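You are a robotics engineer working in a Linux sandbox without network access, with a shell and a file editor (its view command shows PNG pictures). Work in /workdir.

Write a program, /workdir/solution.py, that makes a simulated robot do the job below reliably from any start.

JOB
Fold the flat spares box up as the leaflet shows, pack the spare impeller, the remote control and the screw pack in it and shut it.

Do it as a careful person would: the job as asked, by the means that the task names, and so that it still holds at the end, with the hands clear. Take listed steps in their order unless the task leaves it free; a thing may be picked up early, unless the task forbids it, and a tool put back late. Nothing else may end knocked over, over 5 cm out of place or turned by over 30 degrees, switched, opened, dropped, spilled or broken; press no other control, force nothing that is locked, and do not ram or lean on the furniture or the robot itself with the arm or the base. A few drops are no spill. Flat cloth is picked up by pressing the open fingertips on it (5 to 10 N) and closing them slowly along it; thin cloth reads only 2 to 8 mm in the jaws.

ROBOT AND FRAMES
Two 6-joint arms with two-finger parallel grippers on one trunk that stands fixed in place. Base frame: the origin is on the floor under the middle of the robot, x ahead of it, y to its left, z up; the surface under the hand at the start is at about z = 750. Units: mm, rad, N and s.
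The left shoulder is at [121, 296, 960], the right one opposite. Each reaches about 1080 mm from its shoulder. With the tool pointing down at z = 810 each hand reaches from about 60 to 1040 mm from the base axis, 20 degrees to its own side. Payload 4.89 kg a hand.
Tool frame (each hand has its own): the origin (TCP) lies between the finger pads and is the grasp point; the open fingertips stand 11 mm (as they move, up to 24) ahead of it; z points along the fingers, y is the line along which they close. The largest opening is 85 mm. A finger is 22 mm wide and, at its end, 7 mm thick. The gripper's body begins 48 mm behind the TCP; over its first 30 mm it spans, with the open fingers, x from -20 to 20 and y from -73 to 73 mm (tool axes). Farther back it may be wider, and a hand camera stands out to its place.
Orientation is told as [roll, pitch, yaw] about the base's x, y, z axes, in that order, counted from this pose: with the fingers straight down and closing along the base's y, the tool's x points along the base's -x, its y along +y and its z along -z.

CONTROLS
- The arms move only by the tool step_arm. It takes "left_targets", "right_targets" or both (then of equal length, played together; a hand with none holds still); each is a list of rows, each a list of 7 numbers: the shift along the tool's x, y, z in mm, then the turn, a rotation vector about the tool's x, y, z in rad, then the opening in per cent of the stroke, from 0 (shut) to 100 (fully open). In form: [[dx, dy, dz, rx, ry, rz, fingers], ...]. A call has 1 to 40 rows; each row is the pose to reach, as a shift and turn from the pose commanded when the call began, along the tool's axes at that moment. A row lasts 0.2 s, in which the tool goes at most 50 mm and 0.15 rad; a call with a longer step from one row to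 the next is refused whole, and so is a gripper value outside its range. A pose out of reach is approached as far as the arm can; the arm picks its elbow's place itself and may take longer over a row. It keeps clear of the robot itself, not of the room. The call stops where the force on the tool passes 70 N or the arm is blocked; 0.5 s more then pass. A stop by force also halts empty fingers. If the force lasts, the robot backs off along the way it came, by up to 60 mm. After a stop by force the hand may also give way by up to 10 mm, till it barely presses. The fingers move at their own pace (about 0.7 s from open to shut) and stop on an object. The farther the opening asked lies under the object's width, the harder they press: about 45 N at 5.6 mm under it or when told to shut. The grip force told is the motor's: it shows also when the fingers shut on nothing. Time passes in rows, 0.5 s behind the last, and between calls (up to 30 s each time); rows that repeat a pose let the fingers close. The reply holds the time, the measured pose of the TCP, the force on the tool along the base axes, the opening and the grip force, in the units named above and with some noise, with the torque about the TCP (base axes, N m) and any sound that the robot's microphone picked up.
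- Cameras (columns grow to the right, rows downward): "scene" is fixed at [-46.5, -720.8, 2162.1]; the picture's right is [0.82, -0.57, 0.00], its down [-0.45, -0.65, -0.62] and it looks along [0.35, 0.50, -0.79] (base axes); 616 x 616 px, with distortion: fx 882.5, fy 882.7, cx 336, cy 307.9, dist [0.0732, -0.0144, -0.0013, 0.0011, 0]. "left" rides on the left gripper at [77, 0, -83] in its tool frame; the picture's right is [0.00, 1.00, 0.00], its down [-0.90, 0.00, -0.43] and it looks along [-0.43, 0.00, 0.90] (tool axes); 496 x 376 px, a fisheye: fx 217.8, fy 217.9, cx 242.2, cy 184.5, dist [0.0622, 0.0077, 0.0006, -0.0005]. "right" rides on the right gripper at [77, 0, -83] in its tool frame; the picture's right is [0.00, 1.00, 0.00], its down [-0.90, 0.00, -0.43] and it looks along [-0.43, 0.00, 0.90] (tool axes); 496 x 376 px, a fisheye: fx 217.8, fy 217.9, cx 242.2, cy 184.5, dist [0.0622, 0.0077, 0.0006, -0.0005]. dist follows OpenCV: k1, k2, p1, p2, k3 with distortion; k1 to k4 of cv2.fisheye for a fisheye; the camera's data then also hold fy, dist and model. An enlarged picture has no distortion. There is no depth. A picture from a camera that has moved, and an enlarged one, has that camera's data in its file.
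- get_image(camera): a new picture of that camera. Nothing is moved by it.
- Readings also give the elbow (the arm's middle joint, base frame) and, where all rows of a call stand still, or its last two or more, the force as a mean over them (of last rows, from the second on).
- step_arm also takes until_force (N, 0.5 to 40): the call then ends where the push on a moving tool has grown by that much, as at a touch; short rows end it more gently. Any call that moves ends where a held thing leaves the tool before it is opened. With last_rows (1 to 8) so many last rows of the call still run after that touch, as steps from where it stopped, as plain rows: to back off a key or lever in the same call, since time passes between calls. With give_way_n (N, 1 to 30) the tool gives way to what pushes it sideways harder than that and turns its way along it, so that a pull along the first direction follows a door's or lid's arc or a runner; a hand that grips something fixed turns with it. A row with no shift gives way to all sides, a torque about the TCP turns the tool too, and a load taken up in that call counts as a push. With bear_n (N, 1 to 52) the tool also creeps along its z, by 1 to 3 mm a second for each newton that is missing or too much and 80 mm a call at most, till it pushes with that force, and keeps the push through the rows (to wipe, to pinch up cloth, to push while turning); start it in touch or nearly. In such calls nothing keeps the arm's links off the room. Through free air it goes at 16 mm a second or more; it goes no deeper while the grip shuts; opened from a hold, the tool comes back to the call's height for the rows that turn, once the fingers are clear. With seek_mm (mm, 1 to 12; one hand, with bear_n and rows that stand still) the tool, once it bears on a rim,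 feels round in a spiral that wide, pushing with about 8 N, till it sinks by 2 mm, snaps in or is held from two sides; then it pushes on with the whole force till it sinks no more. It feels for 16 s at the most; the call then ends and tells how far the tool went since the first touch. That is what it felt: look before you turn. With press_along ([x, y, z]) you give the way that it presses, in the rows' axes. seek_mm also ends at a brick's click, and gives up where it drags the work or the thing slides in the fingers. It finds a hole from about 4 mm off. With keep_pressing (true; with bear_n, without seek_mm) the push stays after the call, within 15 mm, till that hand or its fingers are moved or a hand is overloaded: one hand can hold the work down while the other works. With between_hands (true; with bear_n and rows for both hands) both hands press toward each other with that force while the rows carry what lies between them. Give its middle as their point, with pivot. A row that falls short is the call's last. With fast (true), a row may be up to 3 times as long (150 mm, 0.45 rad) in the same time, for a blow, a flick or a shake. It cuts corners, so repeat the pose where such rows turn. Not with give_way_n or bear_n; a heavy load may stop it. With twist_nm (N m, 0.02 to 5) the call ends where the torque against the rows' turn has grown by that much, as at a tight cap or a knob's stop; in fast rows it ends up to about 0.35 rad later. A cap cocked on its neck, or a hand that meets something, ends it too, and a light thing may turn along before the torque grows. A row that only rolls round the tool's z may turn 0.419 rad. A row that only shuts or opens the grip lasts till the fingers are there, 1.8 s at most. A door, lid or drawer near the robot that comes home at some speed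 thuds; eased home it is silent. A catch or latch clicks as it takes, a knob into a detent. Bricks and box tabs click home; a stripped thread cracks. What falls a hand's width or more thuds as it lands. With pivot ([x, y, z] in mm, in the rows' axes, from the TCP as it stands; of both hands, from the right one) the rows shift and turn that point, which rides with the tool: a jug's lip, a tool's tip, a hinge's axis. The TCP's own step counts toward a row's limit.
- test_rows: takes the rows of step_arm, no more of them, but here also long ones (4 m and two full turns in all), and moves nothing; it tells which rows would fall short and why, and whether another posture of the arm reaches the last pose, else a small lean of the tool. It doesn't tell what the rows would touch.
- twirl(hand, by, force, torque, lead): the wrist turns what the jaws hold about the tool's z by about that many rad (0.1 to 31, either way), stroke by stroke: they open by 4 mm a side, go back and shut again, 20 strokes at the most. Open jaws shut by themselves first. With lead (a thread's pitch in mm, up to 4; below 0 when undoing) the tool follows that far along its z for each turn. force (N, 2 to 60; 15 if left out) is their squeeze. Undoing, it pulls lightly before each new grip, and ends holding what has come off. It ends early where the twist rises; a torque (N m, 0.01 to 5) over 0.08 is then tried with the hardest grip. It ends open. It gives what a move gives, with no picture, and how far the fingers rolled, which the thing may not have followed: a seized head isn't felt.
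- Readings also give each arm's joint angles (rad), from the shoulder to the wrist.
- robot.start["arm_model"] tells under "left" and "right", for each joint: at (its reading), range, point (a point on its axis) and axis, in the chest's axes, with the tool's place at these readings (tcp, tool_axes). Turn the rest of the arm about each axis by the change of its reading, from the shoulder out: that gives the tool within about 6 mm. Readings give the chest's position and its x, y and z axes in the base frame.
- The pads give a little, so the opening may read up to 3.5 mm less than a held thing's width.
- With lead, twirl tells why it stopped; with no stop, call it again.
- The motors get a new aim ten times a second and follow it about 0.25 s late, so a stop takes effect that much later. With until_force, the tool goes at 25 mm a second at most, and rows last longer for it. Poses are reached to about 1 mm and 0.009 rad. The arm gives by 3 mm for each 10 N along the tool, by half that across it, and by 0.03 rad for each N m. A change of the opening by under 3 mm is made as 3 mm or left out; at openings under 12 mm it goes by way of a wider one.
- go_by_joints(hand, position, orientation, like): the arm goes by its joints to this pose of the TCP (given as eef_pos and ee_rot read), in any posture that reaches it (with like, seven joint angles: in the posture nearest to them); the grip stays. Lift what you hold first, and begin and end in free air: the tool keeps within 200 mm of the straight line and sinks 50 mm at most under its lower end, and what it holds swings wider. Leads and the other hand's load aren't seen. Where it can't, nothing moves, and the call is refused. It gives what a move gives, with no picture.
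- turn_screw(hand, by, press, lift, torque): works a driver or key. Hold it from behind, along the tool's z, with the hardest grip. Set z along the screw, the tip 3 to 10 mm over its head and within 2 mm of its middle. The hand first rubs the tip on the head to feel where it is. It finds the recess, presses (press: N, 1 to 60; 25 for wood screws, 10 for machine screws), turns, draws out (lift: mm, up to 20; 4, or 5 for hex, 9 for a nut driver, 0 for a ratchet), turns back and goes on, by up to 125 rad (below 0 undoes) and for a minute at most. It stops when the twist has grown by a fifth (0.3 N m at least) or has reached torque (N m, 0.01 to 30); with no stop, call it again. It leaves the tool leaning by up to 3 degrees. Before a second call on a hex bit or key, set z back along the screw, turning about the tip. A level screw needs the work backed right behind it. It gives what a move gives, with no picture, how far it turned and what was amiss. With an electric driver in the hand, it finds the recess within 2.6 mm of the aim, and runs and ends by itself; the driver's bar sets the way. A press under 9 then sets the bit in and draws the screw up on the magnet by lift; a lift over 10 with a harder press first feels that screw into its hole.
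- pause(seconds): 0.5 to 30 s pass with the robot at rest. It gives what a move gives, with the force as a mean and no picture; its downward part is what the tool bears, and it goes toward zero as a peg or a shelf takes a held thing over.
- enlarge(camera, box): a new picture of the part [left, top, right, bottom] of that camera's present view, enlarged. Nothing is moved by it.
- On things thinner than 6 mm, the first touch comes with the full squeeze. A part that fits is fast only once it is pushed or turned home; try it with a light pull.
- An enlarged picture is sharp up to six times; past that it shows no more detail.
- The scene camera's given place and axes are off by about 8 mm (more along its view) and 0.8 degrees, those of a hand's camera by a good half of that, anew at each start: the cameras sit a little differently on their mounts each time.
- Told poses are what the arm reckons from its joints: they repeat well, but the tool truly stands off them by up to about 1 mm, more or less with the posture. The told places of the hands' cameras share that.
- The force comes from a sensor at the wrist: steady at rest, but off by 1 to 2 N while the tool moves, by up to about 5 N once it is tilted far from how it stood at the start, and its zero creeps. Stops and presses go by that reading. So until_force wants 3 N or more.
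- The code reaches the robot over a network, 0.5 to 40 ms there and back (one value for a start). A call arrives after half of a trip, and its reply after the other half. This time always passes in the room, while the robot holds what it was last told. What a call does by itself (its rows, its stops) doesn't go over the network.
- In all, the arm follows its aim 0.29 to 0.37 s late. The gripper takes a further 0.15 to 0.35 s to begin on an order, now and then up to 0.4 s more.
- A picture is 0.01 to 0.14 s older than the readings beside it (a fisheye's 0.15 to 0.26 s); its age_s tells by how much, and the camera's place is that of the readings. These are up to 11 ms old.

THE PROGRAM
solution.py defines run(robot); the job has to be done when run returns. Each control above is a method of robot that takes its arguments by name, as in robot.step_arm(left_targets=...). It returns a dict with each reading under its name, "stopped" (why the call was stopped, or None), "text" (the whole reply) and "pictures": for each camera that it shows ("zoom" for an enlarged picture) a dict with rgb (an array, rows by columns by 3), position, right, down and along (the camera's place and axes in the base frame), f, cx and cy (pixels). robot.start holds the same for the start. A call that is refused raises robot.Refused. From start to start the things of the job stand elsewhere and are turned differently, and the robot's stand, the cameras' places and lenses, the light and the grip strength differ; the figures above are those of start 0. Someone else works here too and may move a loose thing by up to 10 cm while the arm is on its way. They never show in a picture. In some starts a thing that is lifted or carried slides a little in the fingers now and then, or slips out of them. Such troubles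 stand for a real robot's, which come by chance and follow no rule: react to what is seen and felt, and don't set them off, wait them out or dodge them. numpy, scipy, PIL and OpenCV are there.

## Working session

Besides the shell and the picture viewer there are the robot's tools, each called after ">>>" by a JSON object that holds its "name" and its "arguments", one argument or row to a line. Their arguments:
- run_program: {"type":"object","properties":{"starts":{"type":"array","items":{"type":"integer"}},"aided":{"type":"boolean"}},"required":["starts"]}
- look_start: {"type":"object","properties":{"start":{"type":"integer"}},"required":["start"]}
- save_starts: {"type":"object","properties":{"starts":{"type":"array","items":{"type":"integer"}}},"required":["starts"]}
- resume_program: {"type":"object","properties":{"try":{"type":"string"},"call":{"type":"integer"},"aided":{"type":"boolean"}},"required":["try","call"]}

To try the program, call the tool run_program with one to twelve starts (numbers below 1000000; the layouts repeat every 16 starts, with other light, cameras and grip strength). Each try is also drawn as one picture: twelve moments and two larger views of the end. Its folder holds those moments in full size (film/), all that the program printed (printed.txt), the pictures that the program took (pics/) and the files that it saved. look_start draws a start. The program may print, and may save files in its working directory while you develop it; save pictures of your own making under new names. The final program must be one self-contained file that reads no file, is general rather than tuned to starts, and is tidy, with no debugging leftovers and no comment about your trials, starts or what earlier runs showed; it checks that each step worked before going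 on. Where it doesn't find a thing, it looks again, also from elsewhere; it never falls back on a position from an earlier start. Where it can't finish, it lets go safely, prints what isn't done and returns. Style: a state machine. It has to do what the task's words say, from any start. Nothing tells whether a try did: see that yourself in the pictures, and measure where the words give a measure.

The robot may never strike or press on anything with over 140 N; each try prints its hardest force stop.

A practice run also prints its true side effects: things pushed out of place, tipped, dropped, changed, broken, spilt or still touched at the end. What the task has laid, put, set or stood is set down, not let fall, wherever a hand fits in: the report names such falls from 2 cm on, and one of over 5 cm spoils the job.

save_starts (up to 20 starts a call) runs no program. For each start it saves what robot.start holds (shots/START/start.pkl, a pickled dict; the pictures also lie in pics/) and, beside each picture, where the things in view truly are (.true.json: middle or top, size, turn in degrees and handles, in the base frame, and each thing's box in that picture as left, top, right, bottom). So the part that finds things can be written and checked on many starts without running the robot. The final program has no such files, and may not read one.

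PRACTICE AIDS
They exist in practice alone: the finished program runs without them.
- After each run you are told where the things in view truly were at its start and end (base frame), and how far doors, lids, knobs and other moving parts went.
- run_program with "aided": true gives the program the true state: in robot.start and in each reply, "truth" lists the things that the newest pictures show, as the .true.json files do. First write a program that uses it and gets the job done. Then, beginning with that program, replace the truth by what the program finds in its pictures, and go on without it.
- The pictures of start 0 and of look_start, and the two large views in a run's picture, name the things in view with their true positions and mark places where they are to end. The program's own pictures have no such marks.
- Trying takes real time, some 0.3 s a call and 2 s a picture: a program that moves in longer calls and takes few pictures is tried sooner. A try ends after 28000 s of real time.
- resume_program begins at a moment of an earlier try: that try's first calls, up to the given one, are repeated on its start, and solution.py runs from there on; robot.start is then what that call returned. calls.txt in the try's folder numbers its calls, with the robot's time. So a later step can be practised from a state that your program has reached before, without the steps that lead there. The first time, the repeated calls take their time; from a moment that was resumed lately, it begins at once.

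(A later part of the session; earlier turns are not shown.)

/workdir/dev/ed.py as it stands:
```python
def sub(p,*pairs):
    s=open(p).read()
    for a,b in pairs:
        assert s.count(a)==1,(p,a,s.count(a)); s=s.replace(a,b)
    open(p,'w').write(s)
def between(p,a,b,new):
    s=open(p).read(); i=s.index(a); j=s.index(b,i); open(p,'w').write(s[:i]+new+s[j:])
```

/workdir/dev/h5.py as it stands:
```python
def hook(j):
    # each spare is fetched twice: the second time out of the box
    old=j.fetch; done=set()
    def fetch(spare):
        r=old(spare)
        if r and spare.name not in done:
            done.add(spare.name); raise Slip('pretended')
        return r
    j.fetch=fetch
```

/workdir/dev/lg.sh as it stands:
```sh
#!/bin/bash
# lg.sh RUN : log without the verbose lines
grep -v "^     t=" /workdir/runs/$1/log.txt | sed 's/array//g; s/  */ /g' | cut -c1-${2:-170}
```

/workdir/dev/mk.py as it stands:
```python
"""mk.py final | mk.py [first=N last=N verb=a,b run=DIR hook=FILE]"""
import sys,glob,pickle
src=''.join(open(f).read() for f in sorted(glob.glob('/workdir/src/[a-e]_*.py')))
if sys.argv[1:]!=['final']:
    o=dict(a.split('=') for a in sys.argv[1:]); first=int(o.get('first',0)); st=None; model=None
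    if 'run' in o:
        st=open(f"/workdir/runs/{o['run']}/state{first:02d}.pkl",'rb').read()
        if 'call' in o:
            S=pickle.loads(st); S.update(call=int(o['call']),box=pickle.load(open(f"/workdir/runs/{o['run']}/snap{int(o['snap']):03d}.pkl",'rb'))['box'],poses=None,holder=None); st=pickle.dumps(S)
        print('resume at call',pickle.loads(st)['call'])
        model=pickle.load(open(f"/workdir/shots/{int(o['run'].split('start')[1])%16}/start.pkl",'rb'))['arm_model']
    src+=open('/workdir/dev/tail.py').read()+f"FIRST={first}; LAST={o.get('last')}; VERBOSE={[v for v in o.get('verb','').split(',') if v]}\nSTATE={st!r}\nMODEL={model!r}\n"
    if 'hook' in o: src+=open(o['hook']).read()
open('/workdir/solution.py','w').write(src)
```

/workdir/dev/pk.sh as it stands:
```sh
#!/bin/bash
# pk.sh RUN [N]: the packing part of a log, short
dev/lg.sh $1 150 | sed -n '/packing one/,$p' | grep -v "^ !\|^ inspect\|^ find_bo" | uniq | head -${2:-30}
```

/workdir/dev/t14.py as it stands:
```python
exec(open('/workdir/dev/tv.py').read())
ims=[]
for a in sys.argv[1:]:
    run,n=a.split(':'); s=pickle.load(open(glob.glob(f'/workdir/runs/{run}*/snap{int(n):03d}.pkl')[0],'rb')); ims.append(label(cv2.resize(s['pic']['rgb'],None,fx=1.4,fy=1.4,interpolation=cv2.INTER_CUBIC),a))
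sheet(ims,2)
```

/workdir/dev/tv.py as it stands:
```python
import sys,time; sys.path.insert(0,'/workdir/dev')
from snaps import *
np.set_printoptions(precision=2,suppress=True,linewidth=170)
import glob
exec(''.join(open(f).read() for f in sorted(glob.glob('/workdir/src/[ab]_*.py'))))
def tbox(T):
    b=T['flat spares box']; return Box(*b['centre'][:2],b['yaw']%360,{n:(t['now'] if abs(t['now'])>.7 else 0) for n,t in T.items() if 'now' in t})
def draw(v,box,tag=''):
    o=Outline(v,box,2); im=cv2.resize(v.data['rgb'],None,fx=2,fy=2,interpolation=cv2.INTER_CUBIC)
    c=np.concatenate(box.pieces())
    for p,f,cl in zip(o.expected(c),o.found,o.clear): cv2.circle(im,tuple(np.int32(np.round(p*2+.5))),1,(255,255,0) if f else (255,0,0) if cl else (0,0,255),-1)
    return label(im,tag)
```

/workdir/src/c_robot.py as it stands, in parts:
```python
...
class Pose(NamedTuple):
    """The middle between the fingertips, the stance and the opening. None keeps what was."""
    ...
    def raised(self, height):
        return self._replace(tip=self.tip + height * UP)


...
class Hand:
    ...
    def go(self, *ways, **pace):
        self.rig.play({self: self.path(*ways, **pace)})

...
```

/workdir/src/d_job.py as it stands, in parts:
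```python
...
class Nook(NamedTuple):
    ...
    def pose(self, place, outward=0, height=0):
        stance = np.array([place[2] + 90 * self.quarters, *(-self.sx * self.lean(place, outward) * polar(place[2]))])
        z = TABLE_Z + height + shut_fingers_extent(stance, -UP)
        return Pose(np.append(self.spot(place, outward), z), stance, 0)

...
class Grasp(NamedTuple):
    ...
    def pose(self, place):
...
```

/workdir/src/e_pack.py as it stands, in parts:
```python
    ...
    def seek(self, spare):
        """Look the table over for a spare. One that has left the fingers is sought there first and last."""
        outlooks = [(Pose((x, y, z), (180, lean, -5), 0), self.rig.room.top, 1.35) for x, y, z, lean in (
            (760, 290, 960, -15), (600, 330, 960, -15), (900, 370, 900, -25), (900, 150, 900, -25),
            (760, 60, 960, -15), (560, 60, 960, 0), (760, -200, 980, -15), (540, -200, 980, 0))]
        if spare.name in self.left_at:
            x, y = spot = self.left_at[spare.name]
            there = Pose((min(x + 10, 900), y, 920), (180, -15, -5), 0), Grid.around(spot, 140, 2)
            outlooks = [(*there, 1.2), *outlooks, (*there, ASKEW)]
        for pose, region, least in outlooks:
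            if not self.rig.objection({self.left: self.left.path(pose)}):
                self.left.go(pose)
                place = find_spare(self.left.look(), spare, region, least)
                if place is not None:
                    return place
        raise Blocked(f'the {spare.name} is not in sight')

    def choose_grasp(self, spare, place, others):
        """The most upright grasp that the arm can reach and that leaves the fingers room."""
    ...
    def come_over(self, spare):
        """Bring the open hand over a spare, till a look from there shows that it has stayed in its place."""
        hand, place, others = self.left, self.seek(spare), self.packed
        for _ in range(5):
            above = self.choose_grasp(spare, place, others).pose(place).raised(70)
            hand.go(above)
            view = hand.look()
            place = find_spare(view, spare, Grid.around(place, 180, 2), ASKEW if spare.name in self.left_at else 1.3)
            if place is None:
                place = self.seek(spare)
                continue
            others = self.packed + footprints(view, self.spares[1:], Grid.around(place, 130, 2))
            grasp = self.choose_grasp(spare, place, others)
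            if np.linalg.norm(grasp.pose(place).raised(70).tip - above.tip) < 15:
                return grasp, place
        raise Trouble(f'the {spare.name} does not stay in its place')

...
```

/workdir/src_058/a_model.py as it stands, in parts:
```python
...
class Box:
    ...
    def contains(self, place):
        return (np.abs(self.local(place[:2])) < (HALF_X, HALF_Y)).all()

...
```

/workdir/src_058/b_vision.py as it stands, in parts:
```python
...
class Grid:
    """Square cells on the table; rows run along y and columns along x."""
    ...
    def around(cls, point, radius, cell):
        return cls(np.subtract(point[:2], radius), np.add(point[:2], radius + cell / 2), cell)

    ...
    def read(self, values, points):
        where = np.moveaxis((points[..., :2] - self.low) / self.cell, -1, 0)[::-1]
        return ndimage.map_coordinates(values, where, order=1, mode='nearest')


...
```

```bash
cd /workdir && dev/pk.sh 059_start17 | cut -c1-130
```

```text
== packing one spare t=586 call=306
 spare #1 1.96 [828. 288.5 40. ] true[832.0, 288.0, 760.0] 40.0 tilt0
 spare #2 1.99 [828. 289. 38.5] true[832.0, 288.0, 760.0] 40.0 tilt0
packing one spare: pretended
== packing one spare t=628 call=332
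 spare #5 2.00 [ 658.7 -129.7 110. ] true[660.0, -134.0, 763.0] -9.0 tilt0
 spare #6 2.00 [ 658.2 -131.2 110. ] true[660.0, -134.0, 763.0] -9.0 tilt0
 spare #7 2.04 [ 658.3 -129.3 108.5] true[660.0, -133.0, 763.0] -10.0 tilt0
== packing a second spare t=657 call=350
 remote #8 1.70 [721. 114.5 85.5] true[722.0, 115.0, 758.0] -94.0 tilt0
 remote #9 1.79 [722. 115. 85.5] true[722.0, 115.0, 758.0] -94.0 tilt0
packing a second spare: pretended
== packing a second spare t=697 call=375
 remote #12 1.67 [ 570.3 -150.2 91.5] true[570.0, -150.0, 761.0] -90.0 tilt0
 remote #13 1.70 [ 569.8 -149.7 91.5] true[570.0, -150.0, 761.0] -90.0 tilt0
 remote #14 1.64 [ 572.8 -149.7 90. ] true[570.0, -150.0, 761.0] -90.0 tilt0
 remote #15 1.78 [ 567.2 -153.8 90. ] true[567.0, -154.0, 761.0] -90.0 tilt0
== packing the third spare t=727 call=396
 screw #16 1.50 [656. 329. 167.] true[656.0, 328.0, 760.0] 76.0 tilt0
 screw #17 1.74 [655. 328.5 165.5] true[656.0, 328.0, 760.0] 76.0 tilt0
packing the third spare: pretended
== packing the third spare t=772 call=422
 screw #20 1.54 [574.8 -86.9 1.5] true[573.0, -87.0, 763.0] -90.0 tilt0
 screw #21 0.89 [ 579.8 -144.9 24. ] true[573.0, -87.0, 763.0] -90.0 tilt0
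 screw #22 1.04 [566.3 -95.4 87. ] true[573.0, -87.0, 763.0] -90.0 tilt0
 screw #23 1.63 [573.3 -85.9 -1.5] true[573.0, -87.0, 763.0] -90.0 tilt0
 screw #24 1.62 [620.9 54.3 -1.5] true[620.0, 54.0, 760.0] -91.0 tilt0
 screw #25 1.72 [620.4 53.3 0. ] true[620.0, 54.0, 760.0] -91.0 tilt0
 play: what the fingers held has slipped out [('left', ([572.4, -87.7, 824. ]), ([90., 0., 0.]))] fetch
packing the third spare: what the fingers held has slipped out
```

```bash
cd /workdir && sed 's/array//g; s/  */ /g' runs/059_start17/log.txt | cut -c1-150 | awk '/t=772 call/,0' | head -70; python3 dev/t14.py 059_start17:21 059_start17:22 059_start17:23 059_start17:28
```

```text
== packing the third spare t=772 call=422
 t=774 r [ -0.8 329.9 269.9] F[0.7 0.2 0.9] g0/26
 t=776 l [ 39. -34. 170.1] F[ 0.5 -0. -0.3] g0/26
 screw #20 1.54 [574.8 -86.9 1.5] true[573.0, -87.0, 763.0] -90.0 tilt0
 t=782 l [ 44.9 -33.9 81.8] F[-1.3 -0.3 -0.1] g55/0
 screw #21 0.89 [ 579.8 -144.9 24. ] true[573.0, -87.0, 763.0] -90.0 tilt0
 t=787 l [43.5 24.2 79.4] F[-2.6 -0.8 0.6] g70/0
 screw #22 1.04 [566.3 -95.4 87. ] true[573.0, -87.0, 763.0] -90.0 tilt0
 t=791 l [ 53.4 -26.3 84.5] F[-1.3 0. 0.6] g70/0
 screw #23 1.63 [573.3 -85.9 -1.5] true[573.0, -87.0, 763.0] -90.0 tilt0
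 t=795 l [ 48.1 -34.2 83. ] F[-2.2 -0.5 -0.3] g55/0
 t=799 l [ 46.9 -33.3 16.7] F[-1.8 0.2 0.1] g55/0
 t=801 l [ 47.1 -34.3 17.2] F[-0.9 -0.8 0.3] g39/7
 t=803 l [ 47.2 -34.1 16.8] F[-1.3 -0.7 -0.2] g38/18
 t=805 l [ 47.4 -34.2 84.6] F[-1.3 -0.9 -1.2] g38/18
 t=807 l [ 0.8 -176.6 85.1] F[-1.3 0. -0.7] g38/17
 t=811 l [ -0. -175. 14.1] F[-1.5 -0.2 0.5] g38/18
 t=812 l [ 0.2 -174.8 14.5] F[-0.8 -0.7 -0.2] g45/0
 t=814 l [ -0.2 -174.8 113.8] F[-1.9 -0.4 -0.7] g45/0
 t=818 l [ -10.3 -175.1 169.7] F[ 0.9 -0. 0. ] g0/26
 screw #24 1.62 [620.9 54.3 -1.5] true[620.0, 54.0, 760.0] -91.0 tilt0
 t=822 l [ -0.6 -175.5 75.8] F[-0.1 -0.2 0.3] g54/0
 screw #25 1.72 [620.4 53.3 0. ] true[620.0, 54.0, 760.0] -91.0 tilt0
 t=829 l [ 0.3 -174.6 76.3] F[-0.3 -0.3 0.2] g54/0
 t=833 l [ -0.5 -176. 5.4] F[-0.3 -0.7 0.9] g54/0
 t=835 l [ -0.6 -175.5 5.6] F[ 0.1 -0.5 0.6] g38/4
 t=838 l [ -0.6 -175.5 5.2] F[-0.3 -0.4 0.6] g38/17
 t=839 l [ -0.7 -175.9 35.9] F[-0.4 -0.3 0.2] g38/17
 play: what the fingers held has slipped out [('left', ([572.4, -87.7, 824. ]), ([90., 0., 0.]))] fetch
 ! stopped in row 8 (left hand): the held thing left the tool; the commanded pose is now the measured one
 t=841 l [ 48. -67.6 73.6] F[-0.3 0.1 -0.2] g32/0
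 t=842 l [ 48.1 -67.9 73.5] F[ 0.1 -0.1 0.4] g45/0
packing the third spare: what the fingers held has slipped out
 t=843 l [ 47.8 -67.7 103.7] F[-0.8 0. 0.2] g45/0
 t=844 l [ 47.8 -67.9 160.3] F[-0.1 -0.3 0.2] g45/0
 t=845 l [ 48.2 -68. 190.6] F[-0.1 0. 0.7] g45/0
 t=848 l [ 0.6 -351.6 269.4] F[-0.3 -0.1 0.6] g0/26
 t=850 r [ 0.9 207.9 269.7] F[0.8 0.9 0.6] g0/26
 t=851 l [ 0.6 -351.4 269.4] F[-0.6 0.1 0.8] g0/26
 find_bo #27 t=853 [ 620.5 -121.1 180. ] err[ 0.5 -0.1 0. ] ag0.99
== packing the third spare t=853 call=467
 t=855 r [ -0.3 329. 270.2] F[ 0.5 -0.1 0.3] g0/26
 t=858 l [ 38.7 -67.6 169.1] F[ 1.2 0.3 -0.2] g0/26
 screw #28 1.68 [572.9 12. 0. ] true[572.0, 12.0, 760.0] -90.0 tilt0
 t=862 l [ 46.6 -133.6 75.7] F[-0.4 0.5 0.8] g54/0
 screw #29 1.65 [573.4 12.5 0. ] true[572.0, 12.0, 760.0] -90.0 tilt0
 t=865 l [ 46.7 -133.4 75.9] F[-0.2 0.1 0.7] g54/0
 t=868 l [ 46.9 -133.6 6.5] F[-0.5 0.2 0.6] g54/0
 t=870 l [ 47.1 -133.5 5.8] F[-0.6 0. 0.4] g38/5
 t=873 l [ 47.1 -133.6 6.2] F[-0.1 0.1 0.3] g38/16
 t=874 l [ 47.7 -134. 36.3] F[-0.4 -0.4 -1. ] g38/16
 t=877 l [ 48.3 -34.2 73.9] F[-0.1 -0.2 0. ] g38/16
 t=881 l [ 47.1 -34. 8. ] F[-0.5 0.1 1.1] g38/16
 t=882 l [ 47.1 -34.2 7.9] F[-0. -0.1 1. ] g45/0
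 t=884 l [ 47.6 -34.1 108. ] F[-0.1 0. 0.1] g45/0
 t=887 l [-44.7 -9.8 179.8] F[-0.5 -0.5 0.3] g0/26
 inspect #30 t=888 [ 620.6 -121.2 180. ] err[ 0.6 -0.2 0. ] ag0.99
 screw #30 1.54 [574.1 -86.2 0. ] true[573.0, -87.0, 763.0] -89.0 tilt0
 t=889 l [-44.7 -9.8 210.2] F[-0.1 0.1 0. ] g0/26
 t=890 l [-44.2 -9.5 239.3] F[-0.2 0.8 0.1] g0/26
 t=892 l [ 0.2 -351.5 270.4] F[0.2 0.7 0.5] g0/25
 t=895 r [ 1.2 208.7 270. ] F[0.4 0.9 0.5] g0/26
 t=895 l [ 0.4 -350.6 270.3] F[-0.7 -0.3 0.2] g0/26
The box is folded, packed and shut.
```

View /workdir/v.png

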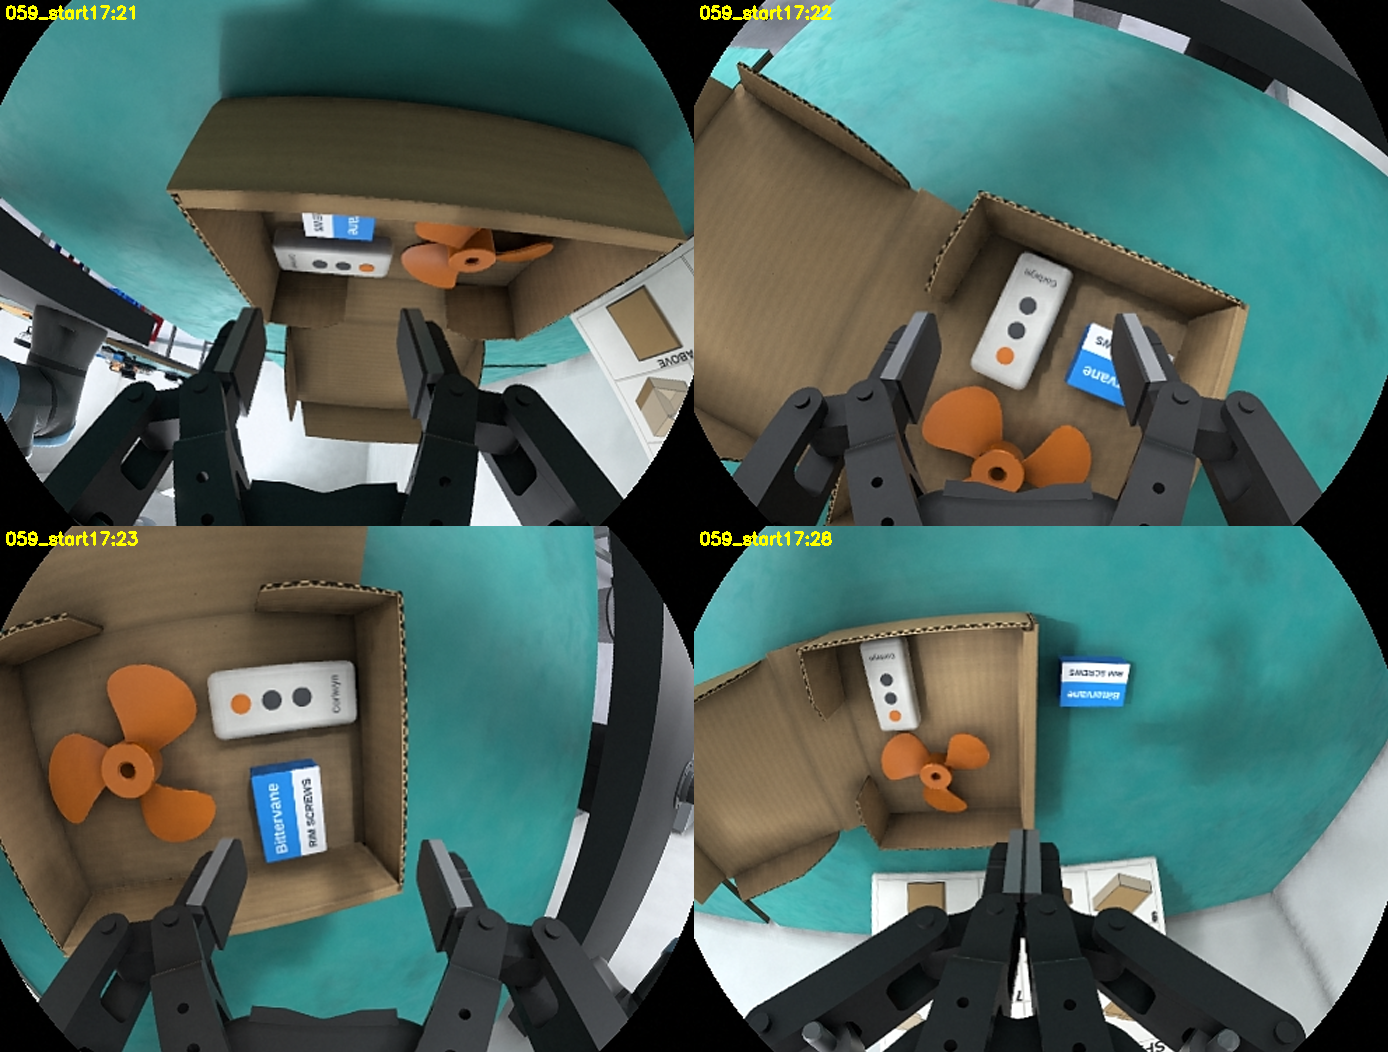

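```bash
cd /workdir && python3 - <<'E'
exec(open('dev/ed.py').read())
sub('src/e_pack.py',
("""            there = Pose((min(x + 10, 900), y, 920), (180, -15, -5), 0), Grid.around(spot, 140, 2)
""","""            lean = np.interp(x, [700, 800], [0, -15])
            there = Pose((min(x + 40 + 2 * lean, 900), y, 920), (180, lean, -5), 0), Grid.around(spot, 140, 2)
"""),
("""        \"\"\"Bring the open hand over a spare, till a look from there shows that it has stayed in its place.\"\"\"
        hand, place, others = self.left, self.seek(spare), self.packed
        for _ in range(5):
            above = self.choose_grasp(spare, place, others).pose(place).raised(70)
            hand.go(above)
""","""        \"\"\"Bring the open hand over a spare, till a look from there shows that it has stayed in its place.

        In the box there is no such look, for the walls would hide the spare.
        \"\"\"
        hand, place, others = self.left, self.seek(spare), self.packed
        for _ in range(5):
            grasp = self.choose_grasp(spare, place, others)
            if self.box.contains(place):
                return grasp, place
            above = grasp.pose(place).raised(70)
            hand.go(above)
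"""))
E
cat dev/dry2.sh; timeout 500 dev/dry2.sh 2>&1 | tail -18 | cut -c1-150; python3 dev/mk.py verb=pack,shut,lock
```

```text
#!/bin/bash
cd /workdir; (OMP_NUM_THREADS=1 python3 dev/dry.py "range(0,8)" "$@" > /tmp/a.txt 2>&1 & OMP_NUM_THREADS=1 python3 dev/dry.py "range(8,16)" "$@" > /tmp/b.txt 2>&1; wait); cat /tmp/a.txt /tmp/b.txt | grep -v "  slide\|^start" | sed 's/\.//g; s/  */ /g' | cut -c1-200
 ok 5950 [203 0 0 0] [-36 10 135] [149 -6 0 0] [ 50 28 180] [221 0 0 0] [ 48 -34 90]
 ok 6060 [191 0 0 0] [-36 10 135] [176 0 0 0] [ 50 28 180] [256 0 0 0] [ 48 -34 90]
 ok 5990 [174 0 0 0] [-36 10 135] [253 0 0 0] [ 50 28 180] [90 0 0 0] [ 48 -34 90]
 ok 6000 [215 12 0 0] [-36 10 135] [153 0 0 0] [ 50 28 180] [108 0 0 0] [ 48 -34 90]
 ok 5950 [180 0 0 0] [-36 10 135] [232 0 0 0] [ 50 28 180] [103 0 0 0] [ 48 -34 90]
 ok 5980 [222 0 0 0] [-36 10 135] [171 0 -6 0] [ 50 24 180] [160 0 0 0] [ 48 -34 90]
 ok 6060 [166 0 0 0] [-36 10 135] [146 0 0 0] [ 50 28 180] [194 0 0 0] [ 48 -34 90]
 ok 5990 [161 0 0 0] [-36 10 135] [92 0 0 0] [ 50 28 180] [254 12 0 1] [ 40 -44 90]
 ok 6010 [140 0 0 0] [-36 10 135] [266 0 0 0] [ 50 28 180] [231 0 0 0] [ 48 -34 90]
 ok 6180 [151 0 0 0] [-36 10 135] [130 -6 0 0] [ 50 28 180] [162 12 0 0] [ 48 -34 90]
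 ok 6060 [139 0 0 0] [-36 10 135] [245 0 0 0] [ 50 28 180] [268 0 0 0] [ 48 -34 90]
 ok 6190 [181 6 0 0] [-36 10 135] [209 0 0 0] [ 50 28 180] [268 0 0 0] [ 48 -34 90]
 ok 6070 [137 0 0 0] [-36 10 135] [265 0 0 0] [ 50 28 180] [172 0 0 0] [ 48 -34 90]
 ok 5970 [215 0 0 0] [-36 10 135] [263 0 0 0] [ 50 28 180] [252 0 0 0] [ 48 -34 90]
 ok 6050 [225 0 0 0] [-36 10 135] [97 0 0 0] [ 50 28 180] [174 0 0 0] [ 48 -34 90]
 ok 6080 [249 0 0 0] [-36 10 135] [95 0 0 0] [ 50 28 180] [92 0 0 0] [ 48 -34 90]
```

>>> {"name": "run_program", "arguments": {
  "starts": [131,132,133,134,135,137,138,139,125,126],
  "aided": true
}}

```text
start 131: the program ran to its end; ended at 715 s after 375 calls; force stops 0; side effects: none; picture: runs/060_start131/film.png
truly, at the start (base frame, mm): flat spares box middle [619.0, 110.0, 751.0], turned 156.0 degrees; spare impeller middle [979.0, 269.0, 760.0], turned -56.0 degrees; flat spares box inside top [618.0, 109.0, 753.0], turned 156.0 degrees; remote control middle [641.0, 405.0, 758.0], turned -117.0 degrees; screw pack middle [742.0, 426.0, 760.0], turned 108.0 degrees; flat spares box back wall middle [575.0, 11.0, 751.0], turned to -0.0 degrees (shut 90.0, open 0.0); flat spares box lid middle [533.0, -83.0, 751.0], turned to 0.0 degrees (shut 90.0, open 0.0); flat spares box right back ear middle [458.0, 64.0, 751.0], turned to 0.0 degrees (shut 90.0, open 0.0); flat spares box left back ear middle [692.0, -40.0, 751.0], turned to 0.0 degrees (shut 90.0, open 0.0); flat spares box right lid wing middle [425.0, -39.0, 751.0], turned to 0.0 degrees (shut 90.0, open 0.0); flat spares box left lid wing middle [639.0, -134.0, 751.0], turned to 0.0 degrees (shut 90.0, open 0.0); flat spares box lid flap middle [493.0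, -173.0, 751.0], turned to 0.0 degrees (shut 90.0, open 0.0); flat spares box right side middle [502.0, 162.0, 751.0], turned to 0.0 degrees (shut 90.0, open 0.0); flat spares box left side middle [736.0, 58.0, 751.0], turned to 0.0 degrees (shut 90.0, open 0.0); flat spares box front wall middle [663.0, 209.0, 751.0], turned to -0.0 degrees (shut 90.0, open 0.0); flat spares box right front ear middle [545.0, 260.0, 751.0], turned to -0.0 degrees (shut 90.0, open 0.0)
truly, at the end (base frame, mm): flat spares box middle [634.0, -118.0, 751.0], turned 179.0 degrees; spare impeller middle [667.0, -131.0, 763.0], turned -133.0 degrees; flat spares box inside top [634.0, -119.0, 753.0], turned 179.0 degrees; remote control middle [587.0, -143.0, 761.0], turned -91.0 degrees; screw pack middle [589.0, -84.0, 763.0], turned 89.0 degrees; flat spares box back wall middle [633.0, -199.0, 778.0], turned to 90.0 degrees (shut 90.0, open 0.0); flat spares box right back ear middle [561.0, -195.0, 778.0], turned to 89.6 degrees (shut 90.0, open 0.0); flat spares box left back ear middle [705.0, -197.0, 778.0], turned to 89.6 degrees (shut 90.0, open 0.0); flat spares box lid middle [634.0, -123.0, 801.0], turned to 92.5 degrees (shut 90.0, open 0.0); flat spares box right lid wing middle [539.0, -119.0, 781.0], turned to 93.3 degrees (shut 90.0, open 0.0); flat spares box right side middle [533.0, -116.0, 778.0], turned to 89.5 degrees (shut 90.0, open 0.0); flat spares box left lid wing middle [731.0, -122.0, 781.0], turned to 92.1 degrees (shut 90.0, open 0.0); flat spares box left side middle [736.0, -119.0, 778.0], turned to 89.5 degrees (shut 90.0, open 0.0); flat spares box wall top middle [636.0, -39.0, 805.0], turned to 80.0 degrees (shut 90.0, open 0.0); flat spares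 box front wall middle [636.0, -36.0, 778.0], turned to 89.6 degrees (shut 90.0, open 0.0); flat spares box inner wall middle [636.0, -43.0, 780.0], turned to 99.1 degrees (shut 90.0, open 0.0)
truly, parts that move: flat spares box back wall turns from 90 (shut) to 0 (open) degrees: -0 at the start, -0.2 to 90.5 on the way, 90 at the end; flat spares box lid turns from 90 (shut) to 0 (open) degrees: 0 at the start, -0.5 to 92.5 on the way, 92.5 at the end; flat spares box right back ear turns from 90 (shut) to 0 (open) degrees: 0 at the start, -27.9 to 146.3 on the way, 89.6 at the end; flat spares box left back ear turns from 90 (shut) to 0 (open) degrees: 0 at the start, -27.9 to 145.6 on the way, 89.6 at the end; flat spares box right lid wing turns from 90 (shut) to 0 (open) degrees: 0 at the start, 0 to 157.6 on the way, 93.3 at the end; flat spares box left lid wing turns from 90 (shut) to 0 (open) degrees: 0 at the start, 0 to 155.9 on the way, 92.1 at the end; flat spares box lid flap turns from 90 (shut) to 0 (open) degrees: 0 at the start, 0 to 111.5 on the way, 87.7 at the end; flat spares box right side turns from 90 (shut) to 0 (open) degrees: 0 at the start, 0 to 146.7 on the way, 89.5 at the end

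start 132: the program ran to its end; ended at 722 s after 376 calls; force stops 0; side effects: none; picture: runs/060_start132/film.png
truly, at the start (base frame, mm): flat spares box middle [567.0, 65.0, 751.0], turned 178.0 degrees; spare impeller middle [956.0, 331.0, 760.0], turned 149.0 degrees; flat spares box inside top [567.0, 63.0, 753.0], turned 178.0 degrees; remote control middle [562.0, 385.0, 758.0], turned -38.0 degrees; screw pack middle [745.0, 326.0, 760.0], turned -77.0 degrees; flat spares box inner wall middle [571.0, 232.0, 751.0], turned to -0.0 degrees (shut 90.0, open 0.0); flat spares box back wall middle [564.0, -43.0, 751.0], turned to -0.0 degrees (shut 90.0, open 0.0); flat spares box wall top middle [570.0, 203.0, 751.0], turned to -0.0 degrees (shut 90.0, open 0.0); flat spares box lid middle [561.0, -146.0, 751.0], turned to 0.0 degrees (shut 90.0, open 0.0); flat spares box right back ear middle [436.0, -39.0, 751.0], turned to 0.0 degrees (shut 90.0, open 0.0); flat spares box front wall middle [569.0, 173.0, 751.0], turned to -0.0 degrees (shut 90.0, open 0.0); flat spares box left back ear middle [692.0, -46.0, 751.0], turned to 0.0 degrees (shut 90.0, open 0.0); flat spares box right lid wing middle [443.0, -146.0, 751.0], turned to 0.0 degrees (shut 90.0, open 0.0); flat spares box left lid wing middle [678.0, -153.0, 751.0], turned to 0.0 degrees (shut 90.0, open 0.0); flat spares box right front ear middle [441.0, 176.0, 751.0], turned to -0.0 degrees (shut 90.0, open 0.0); flat spares box right side middle [438.0, 68.0, 751.0], turned to 0.0 degrees (shut 90.0, open 0.0)
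truly, at the end (base frame, mm): flat spares box middle [619.0, -119.0, 751.0], turned -178.0 degrees; spare impeller middle [656.0, -118.0, 763.0], turned 114.0 degrees; flat spares box inside top [619.0, -120.0, 753.0], turned -178.0 degrees; remote control middle [570.0, -148.0, 761.0], turned -87.0 degrees; screw pack middle [571.0, -86.0, 763.0], turned -88.0 degrees; flat spares box back wall middle [622.0, -200.0, 778.0], turned to 89.5 degrees (shut 90.0, open 0.0); flat spares box right back ear middle [549.0, -200.0, 778.0], turned to 89.6 degrees (shut 90.0, open 0.0); flat spares box left back ear middle [694.0, -194.0, 778.0], turned to 89.6 degrees (shut 90.0, open 0.0); flat spares box lid middle [619.0, -124.0, 802.0], turned to 92.4 degrees (shut 90.0, open 0.0); flat spares box right lid wing middle [523.0, -125.0, 782.0], turned to 93.5 degrees (shut 90.0, open 0.0); flat spares box left lid wing middle [715.0, -118.0, 782.0], turned to 92.7 degrees (shut 90.0, open 0.0); flat spares box right side middle [517.0, -122.0, 778.0], turned to 89.5 degrees (shut 90.0, open 0.0); flat spares box left side middle [720.0, -115.0, 778.0], turned to 89.5 degrees (shut 90.0, open 0.0); flat spares box wall top middle [616.0, -40.0, 805.0], turned to 80.1 degrees (shut 90.0, open 0.0); flat spares box front wall middle [616.0, -37.0, 778.0], turned to 89.5 degrees (shut 90.0, open 0.0); flat spares box inner wall middle [616.0, -44.0, 780.0], turned to 99.0 degrees (shut 90.0, open 0.0)
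truly, parts that move: flat spares box inner wall turns from 90 (shut) to 0 (open) degrees: -0 at the start, -0 to 119 on the way, 99 at the end; flat spares box back wall turns from 90 (shut) to 0 (open) degrees: -0 at the start, -0.2 to 90.5 on the way, 89.5 at the end; flat spares box wall top turns from 90 (shut) to 0 (open) degrees: -0 at the start, -0 to 80.2 on the way, 80.1 at the end; flat spares box lid turns from 90 (shut) to 0 (open) degrees: 0 at the start, -0.6 to 92.4 on the way, 92.4 at the end; flat spares box right back ear turns from 90 (shut) to 0 (open) degrees: 0 at the start, -27.9 to 146.1 on the way, 89.6 at the end; flat spares box front wall turns from 90 (shut) to 0 (open) degrees: -0 at the start, -0 to 90.9 on the way, 89.5 at the end; flat spares box left back ear turns from 90 (shut) to 0 (open) degrees: 0 at the start, -27.9 to 145.7 on the way, 89.6 at the end; flat spares box right lid wing turns from 90 (shut) to 0 (open) degrees: 0 at the start, 0 to 158 on the way, 93.5 at the end

start 133: the program ran to its end; ended at 832 s after 430 calls; force stops 0; side effects: none; picture: runs/060_start133/film.png
truly, at the start (base frame, mm): flat spares box middle [560.0, 70.0, 751.0], turned -174.0 degrees; spare impeller middle [858.0, 407.0, 760.0], turned -49.0 degrees; flat spares box inside top [560.0, 68.0, 753.0], turned -174.0 degrees; remote control middle [712.0, 534.0, 758.0], turned -99.0 degrees; screw pack middle [677.0, 427.0, 760.0], turned 160.0 degrees; flat spares box back wall middle [571.0, -38.0, 751.0], turned to -0.0 degrees (shut 90.0, open 0.0); flat spares box right back ear middle [443.0, -50.0, 751.0], turned to 0.0 degrees (shut 90.0, open 0.0); flat spares box left back ear middle [698.0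, -24.0, 751.0], turned to 0.0 degrees (shut 90.0, open 0.0); flat spares box right side middle [432.0, 57.0, 751.0], turned to 0.0 degrees (shut 90.0, open 0.0); flat spares box lid middle [581.0, -140.0, 751.0], turned to 0.0 degrees (shut 90.0, open 0.0); flat spares box left side middle [687.0, 83.0, 751.0], turned to 0.0 degrees (shut 90.0, open 0.0); flat spares box front wall middle [549.0, 177.0, 751.0], turned to -0.0 degrees (shut 90.0, open 0.0); flat spares box right lid wing middle [465.0, -156.0, 751.0], turned to 0.0 degrees (shut 90.0, open 0.0); flat spares box left lid wing middle [699.0, -132.0, 751.0], turned to 0.0 degrees (shut 90.0, open 0.0); flat spares box wall top middle [546.0, 207.0, 751.0], turned to -0.0 degrees (shut 90.0, open 0.0); flat spares box right front ear middle [421.0, 164.0, 751.0], turned to -0.0 degrees (shut 90.0, open 0.0)
truly, at the end (base frame, mm): flat spares box middle [614.0, -120.0, 751.0], turned -177.0 degrees; spare impeller middle [646.0, -125.0, 763.0], turned -125.0 degrees; flat spares box inside top [614.0, -122.0, 753.0], turned -177.0 degrees; remote control middle [566.0, -150.0, 761.0], turned -87.0 degrees; screw pack middle [566.0, -86.0, 763.0], turned 93.0 degrees; flat spares box back wall middle [618.0, -202.0, 778.0], turned to 89.7 degrees (shut 90.0, open 0.0); flat spares box right back ear middle [545.0, -202.0, 778.0], turned to 89.6 degrees (shut 90.0, open 0.0); flat spares box left back ear middle [690.0, -195.0, 778.0], turned to 89.6 degrees (shut 90.0, open 0.0); flat spares box lid middle [614.0, -125.0, 802.0], turned to 92.3 degrees (shut 90.0, open 0.0); flat spares box right lid wing middle [518.0, -127.0, 781.0], turned to 92.9 degrees (shut 90.0, open 0.0); flat spares box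 left lid wing middle [710.0, -119.0, 781.0], turned to 92.6 degrees (shut 90.0, open 0.0); flat spares box right side middle [512.0, -125.0, 778.0], turned to 89.5 degrees (shut 90.0, open 0.0); flat spares box left side middle [716.0, -116.0, 778.0], turned to 89.5 degrees (shut 90.0, open 0.0); flat spares box wall top middle [610.0, -42.0, 805.0], turned to 83.6 degrees (shut 90.0, open 0.0); flat spares box front wall middle [610.0, -38.0, 778.0], turned to 89.5 degrees (shut 90.0, open 0.0); flat spares box inner wall middle [611.0, -46.0, 779.0], turned to 95.6 degrees (shut 90.0, open 0.0)
truly, parts that move: flat spares box back wall turns from 90 (shut) to 0 (open) degrees: -0 at the start, -0.1 to 90.5 on the way, 89.7 at the end; flat spares box right back ear turns from 90 (shut) to 0 (open) degrees: 0 at the start, -29.7 to 145.2 on the way, 89.6 at the end; flat spares box left back ear turns from 90 (shut) to 0 (open) degrees: 0 at the start, -27.9 to 145.1 on the way, 89.6 at the end; flat spares box right side turns from 90 (shut) to 0 (open) degrees: 0 at the start, 0 to 147.3 on the way, 89.5 at the end; flat spares box lid turns from 90 (shut) to 0 (open) degrees: 0 at the start, -0.6 to 92.3 on the way, 92.3 at the end; flat spares box left side turns from 90 (shut) to 0 (open) degrees: 0 at the start, 0 to 146.7 on the way, 89.5 at the end; flat spares box front wall turns from 90 (shut) to 0 (open) degrees: -0 at the start, -0 to 90.9 on the way, 89.5 at the end; flat spares box right lid wing turns from 90 (shut) to 0 (open) degrees: 0 at the start, 0 to 157 on the way, 92.9 at the end

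start 134: the program ran to its end; ended at 749 s after 378 calls; force stops 0; side effects: none; picture: runs/060_start134/film.png
truly, at the start (base frame, mm): flat spares box middle [671.0, -51.0, 751.0], turned 56.0 degrees; spare impeller middle [856.0, 301.0, 760.0], turned -105.0 degrees; flat spares box inside top [670.0, -50.0, 753.0], turned 56.0 degrees; remote control middle [728.0, 378.0, 758.0], turned -124.0 degrees; screw pack middle [578.0, 325.0, 760.0], turned -166.0 degrees; flat spares box left back ear middle [510.0, -96.0, 751.0], turned to 0.0 degrees (shut 90.0, open 0.0); flat spares box back wall middle [582.0, 10.0, 751.0], turned to -0.0 degrees (shut 90.0, open 0.0); flat spares box left side middle [599.0, -157.0, 751.0], turned to 0.0 degrees (shut 90.0, open 0.0); flat spares box left lid wing middle [428.0, -27.0, 751.0], turned to 0.0 degrees (shut 90.0, open 0.0); flat spares box lid middle [497.0, 68.0, 751.0], turned to 0.0 degrees (shut 90.0, open 0.0); flat spares box right back ear middle [655.0, 115.0, 751.0], turned to 0.0 degrees (shut 90.0, open 0.0); flat spares box left front ear middle [688.0, -217.0, 751.0], turned to -0.0 degrees (shut 90.0, open 0.0); flat spares box front wall middle [760.0, -112.0, 751.0], turned to -0.0 degrees (shut 90.0, open 0.0); flat spares box right side middle [744.0, 55.0, 751.0], turned to 0.0 degrees (shut 90.0, open 0.0); flat spares box right lid wing middle [560.0, 167.0, 751.0], turned to 0.0 degrees (shut 90.0, open 0.0); flat spares box lid flap middle [416.0, 124.0, 751.0], turned to 0.0 degrees (shut 90.0, open 0.0)
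truly, at the end (base frame, mm): flat spares box middle [632.0, -119.0, 751.0], turned 179.0 degrees; spare impeller middle [664.0, -127.0, 763.0], turned -131.0 degrees; flat spares box inside top [632.0, -120.0, 753.0], turned 179.0 degrees; remote control middle [582.0, -144.0, 761.0], turned -91.0 degrees; screw pack middle [586.0, -82.0, 763.0], turned 89.0 degrees; flat spares box back wall middle [631.0, -201.0, 778.0], turned to 88.7 degrees (shut 90.0, open 0.0); flat spares box right back ear middle [558.0, -196.0, 778.0], turned to 89.5 degrees (shut 90.0, open 0.0); flat spares box left back ear middle [703.0, -198.0, 778.0], turned to 89.5 degrees (shut 90.0, open 0.0); flat spares box lid middle [632.0, -125.0, 801.0], turned to 93.7 degrees (shut 90.0, open 0.0); flat spares box right lid wing middle [536.0, -121.0, 781.0], turned to 92.9 degrees (shut 90.0, open 0.0); flat spares box left lid wing middle [728.0, -124.0, 781.0], turned to 92.3 degrees (shut 90.0, open 0.0); flat spares box right side middle [530.0, -117.0, 778.0], turned to 89.6 degrees (shut 90.0, open 0.0); flat spares box left side middle [734.0, -120.0, 778.0], turned to 89.6 degrees (shut 90.0, open 0.0); flat spares box wall top middle [633.0, -40.0, 805.0], turned to 80.2 degrees (shut 90.0, open 0.0); flat spares box front wall middle [633.0, -37.0, 778.0], turned to 89.5 degrees (shut 90.0, open 0.0); flat spares box inner wall middle [633.0, -44.0, 780.0], turned to 98.9 degrees (shut 90.0, open 0.0)
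truly, parts that move: flat spares box left back ear turns from 90 (shut) to 0 (open) degrees: 0 at the start, -27.9 to 144.9 on the way, 89.5 at the end; flat spares box back wall turns from 90 (shut) to 0 (open) degrees: -0 at the start, -0.1 to 90.5 on the way, 88.7 at the end; flat spares box left side turns from 90 (shut) to 0 (open) degrees: 0 at the start, 0 to 146.8 on the way, 89.6 at the end; flat spares box left lid wing turns from 90 (shut) to 0 (open) degrees: 0 at the start, 0 to 156 on the way, 92.3 at the end; flat spares box lid turns from 90 (shut) to 0 (open) degrees: 0 at the start, -0.7 to 93.7 on the way, 93.7 at the end; flat spares box right back ear turns from 90 (shut) to 0 (open) degrees: 0 at the start, -27.9 to 146 on the way, 89.5 at the end; flat spares box left front ear turns from 90 (shut) to 0 (open) degrees: -0 at the start, -27.9 to 136 on the way, 89.6 at the end; flat spares box front wall turns from 90 (shut) to 0 (open) degrees: -0 at the start, -0 to 90.9 on the way, 89.5 at the end

start 135: the program ran to its end; ended at 726 s after 372 calls; force stops 0; side effects: none; picture: runs/060_start135/film.png
truly, at the start (base frame, mm): flat spares box middle [590.0, -28.0, 751.0], turned 167.0 degrees; spare impeller middle [733.0, 246.0, 760.0], turned 130.0 degrees; flat spares box inside top [590.0, -30.0, 753.0], turned 167.0 degrees; remote control middle [613.0, 237.0, 758.0], turned 2.0 degrees; screw pack middle [630.0, 454.0, 760.0], turned -16.0 degrees; flat spares box left side middle [715.0, -57.0, 751.0], turned to 0.0 degrees (shut 90.0, open 0.0); flat spares box back wall middle [565.0, -134.0, 751.0], turned to -0.0 degrees (shut 90.0, open 0.0); flat spares box left back ear middle [690.0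, -162.0, 751.0], turned to 0.0 degrees (shut 90.0, open 0.0); flat spares box front wall middle [614.0, 77.0, 751.0], turned to -0.0 degrees (shut 90.0, open 0.0); flat spares box left front ear middle [739.0, 47.0, 751.0], turned to -0.0 degrees (shut 90.0, open 0.0); flat spares box lid middle [542.0, -234.0, 751.0], turned to 0.0 degrees (shut 90.0, open 0.0); flat spares box left lid wing middle [656.0, -264.0, 751.0], turned to 0.0 degrees (shut 90.0, open 0.0); flat spares box wall top middle [621.0, 106.0, 751.0], turned to -0.0 degrees (shut 90.0, open 0.0); flat spares box right side middle [465.0, 1.0, 751.0], turned to 0.0 degrees (shut 90.0, open 0.0); flat spares box right back ear middle [441.0, -104.0, 751.0], turned to 0.0 degrees (shut 90.0, open 0.0); flat spares box inner wall middle [628.0, 135.0, 751.0], turned to -0.0 degrees (shut 90.0, open 0.0)
truly, at the end (base frame, mm): flat spares box middle [616.0, -117.0, 751.0], turned -177.0 degrees; spare impeller middle [656.0, -117.0, 763.0], turned 107.0 degrees; flat spares box inside top [616.0, -118.0, 753.0], turned -177.0 degrees; remote control middle [569.0, -147.0, 761.0], turned 93.0 degrees; screw pack middle [577.0, -80.0, 763.0], turned -163.0 degrees; flat spares box back wall middle [620.0, -198.0, 778.0], turned to 89.2 degrees (shut 90.0, open 0.0); flat spares box right back ear middle [548.0, -198.0, 778.0], turned to 89.6 degrees (shut 90.0, open 0.0); flat spares box left back ear middle [692.0, -191.0, 778.0], turned to 89.6 degrees (shut 90.0, open 0.0); flat spares box lid middle [616.0, -122.0, 802.0], turned to 92.6 degrees (shut 90.0, open 0.0); flat spares box right lid wing middle [520.0, -124.0, 782.0], turned to 92.5 degrees (shut 90.0, open 0.0); flat spares box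 left lid wing middle [712.0, -115.0, 782.0], turned to 92.6 degrees (shut 90.0, open 0.0); flat spares box right side middle [514.0, -121.0, 778.0], turned to 89.5 degrees (shut 90.0, open 0.0); flat spares box left side middle [718.0, -112.0, 778.0], turned to 89.5 degrees (shut 90.0, open 0.0); flat spares box wall top middle [612.0, -38.0, 805.0], turned to 80.7 degrees (shut 90.0, open 0.0); flat spares box front wall middle [612.0, -35.0, 778.0], turned to 89.5 degrees (shut 90.0, open 0.0); flat spares box inner wall middle [613.0, -42.0, 780.0], turned to 98.4 degrees (shut 90.0, open 0.0)
truly, parts that move: flat spares box left side turns from 90 (shut) to 0 (open) degrees: 0 at the start, 0 to 146.7 on the way, 89.5 at the end; flat spares box back wall turns from 90 (shut) to 0 (open) degrees: -0 at the start, -0.1 to 90.5 on the way, 89.2 at the end; flat spares box left back ear turns from 90 (shut) to 0 (open) degrees: 0 at the start, -27.9 to 144.1 on the way, 89.6 at the end; flat spares box front wall turns from 90 (shut) to 0 (open) degrees: -0 at the start, -0 to 91.1 on the way, 89.5 at the end; flat spares box left front ear turns from 90 (shut) to 0 (open) degrees: -0 at the start, -27.9 to 136 on the way, 89.6 at the end; flat spares box lid turns from 90 (shut) to 0 (open) degrees: 0 at the start, -0.5 to 92.6 on the way, 92.6 at the end; flat spares box left lid wing turns from 90 (shut) to 0 (open) degrees: 0 at the start, 0 to 156.6 on the way, 92.6 at the end; flat spares box wall top turns from 90 (shut) to 0 (open) degrees: -0 at the start, -0.6 to 80.7 on the way, 80.7 at the end

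start 137: the program ran to its end; ended at 741 s after 378 calls; force stops 0; side effects: none; picture: runs/060_start137/film.png
truly, at the start (base frame, mm): flat spares box middle [767.0, -32.0, 751.0], turned 15.0 degrees; spare impeller middle [963.0, 375.0, 760.0], turned 120.0 degrees; flat spares box inside top [766.0, -30.0, 753.0], turned 15.0 degrees; remote control middle [704.0, 430.0, 758.0], turned 40.0 degrees; screw pack middle [992.0, 215.0, 760.0], turned 162.0 degrees; flat spares box left side middle [643.0, -66.0, 751.0], turned to 0.0 degrees (shut 90.0, open 0.0); flat spares box left back ear middle [615.0, 38.0, 751.0], turned to 0.0 degrees (shut 90.0, open 0.0); flat spares box left front ear middle [672.0, -169.0, 751.0], turned to -0.0 degrees (shut 90.0, open 0.0); flat spares box left lid wing middle [596.0, 144.0, 751.0], turned to 0.0 degrees (shut 90.0, open 0.0); flat spares box back wall middle [738.0, 73.0, 751.0], turned to -0.0 degrees (shut 90.0, open 0.0); flat spares box front wall middle [796.0, -136.0, 751.0], turned to -0.0 degrees (shut 90.0, open 0.0); flat spares box wall top middle [804.0, -165.0, 751.0], turned to -0.0 degrees (shut 90.0, open 0.0); flat spares box lid flap middle [684.0, 267.0, 751.0], turned to 0.0 degrees (shut 90.0, open 0.0); flat spares box lid middle [710.0, 172.0, 751.0], turned to 0.0 degrees (shut 90.0, open 0.0); flat spares box inner wall middle [811.0, -193.0, 751.0], turned to -0.0 degrees (shut 90.0, open 0.0); flat spares box right side middle [890.0, 2.0, 751.0], turned to 0.0 degrees (shut 90.0, open 0.0)
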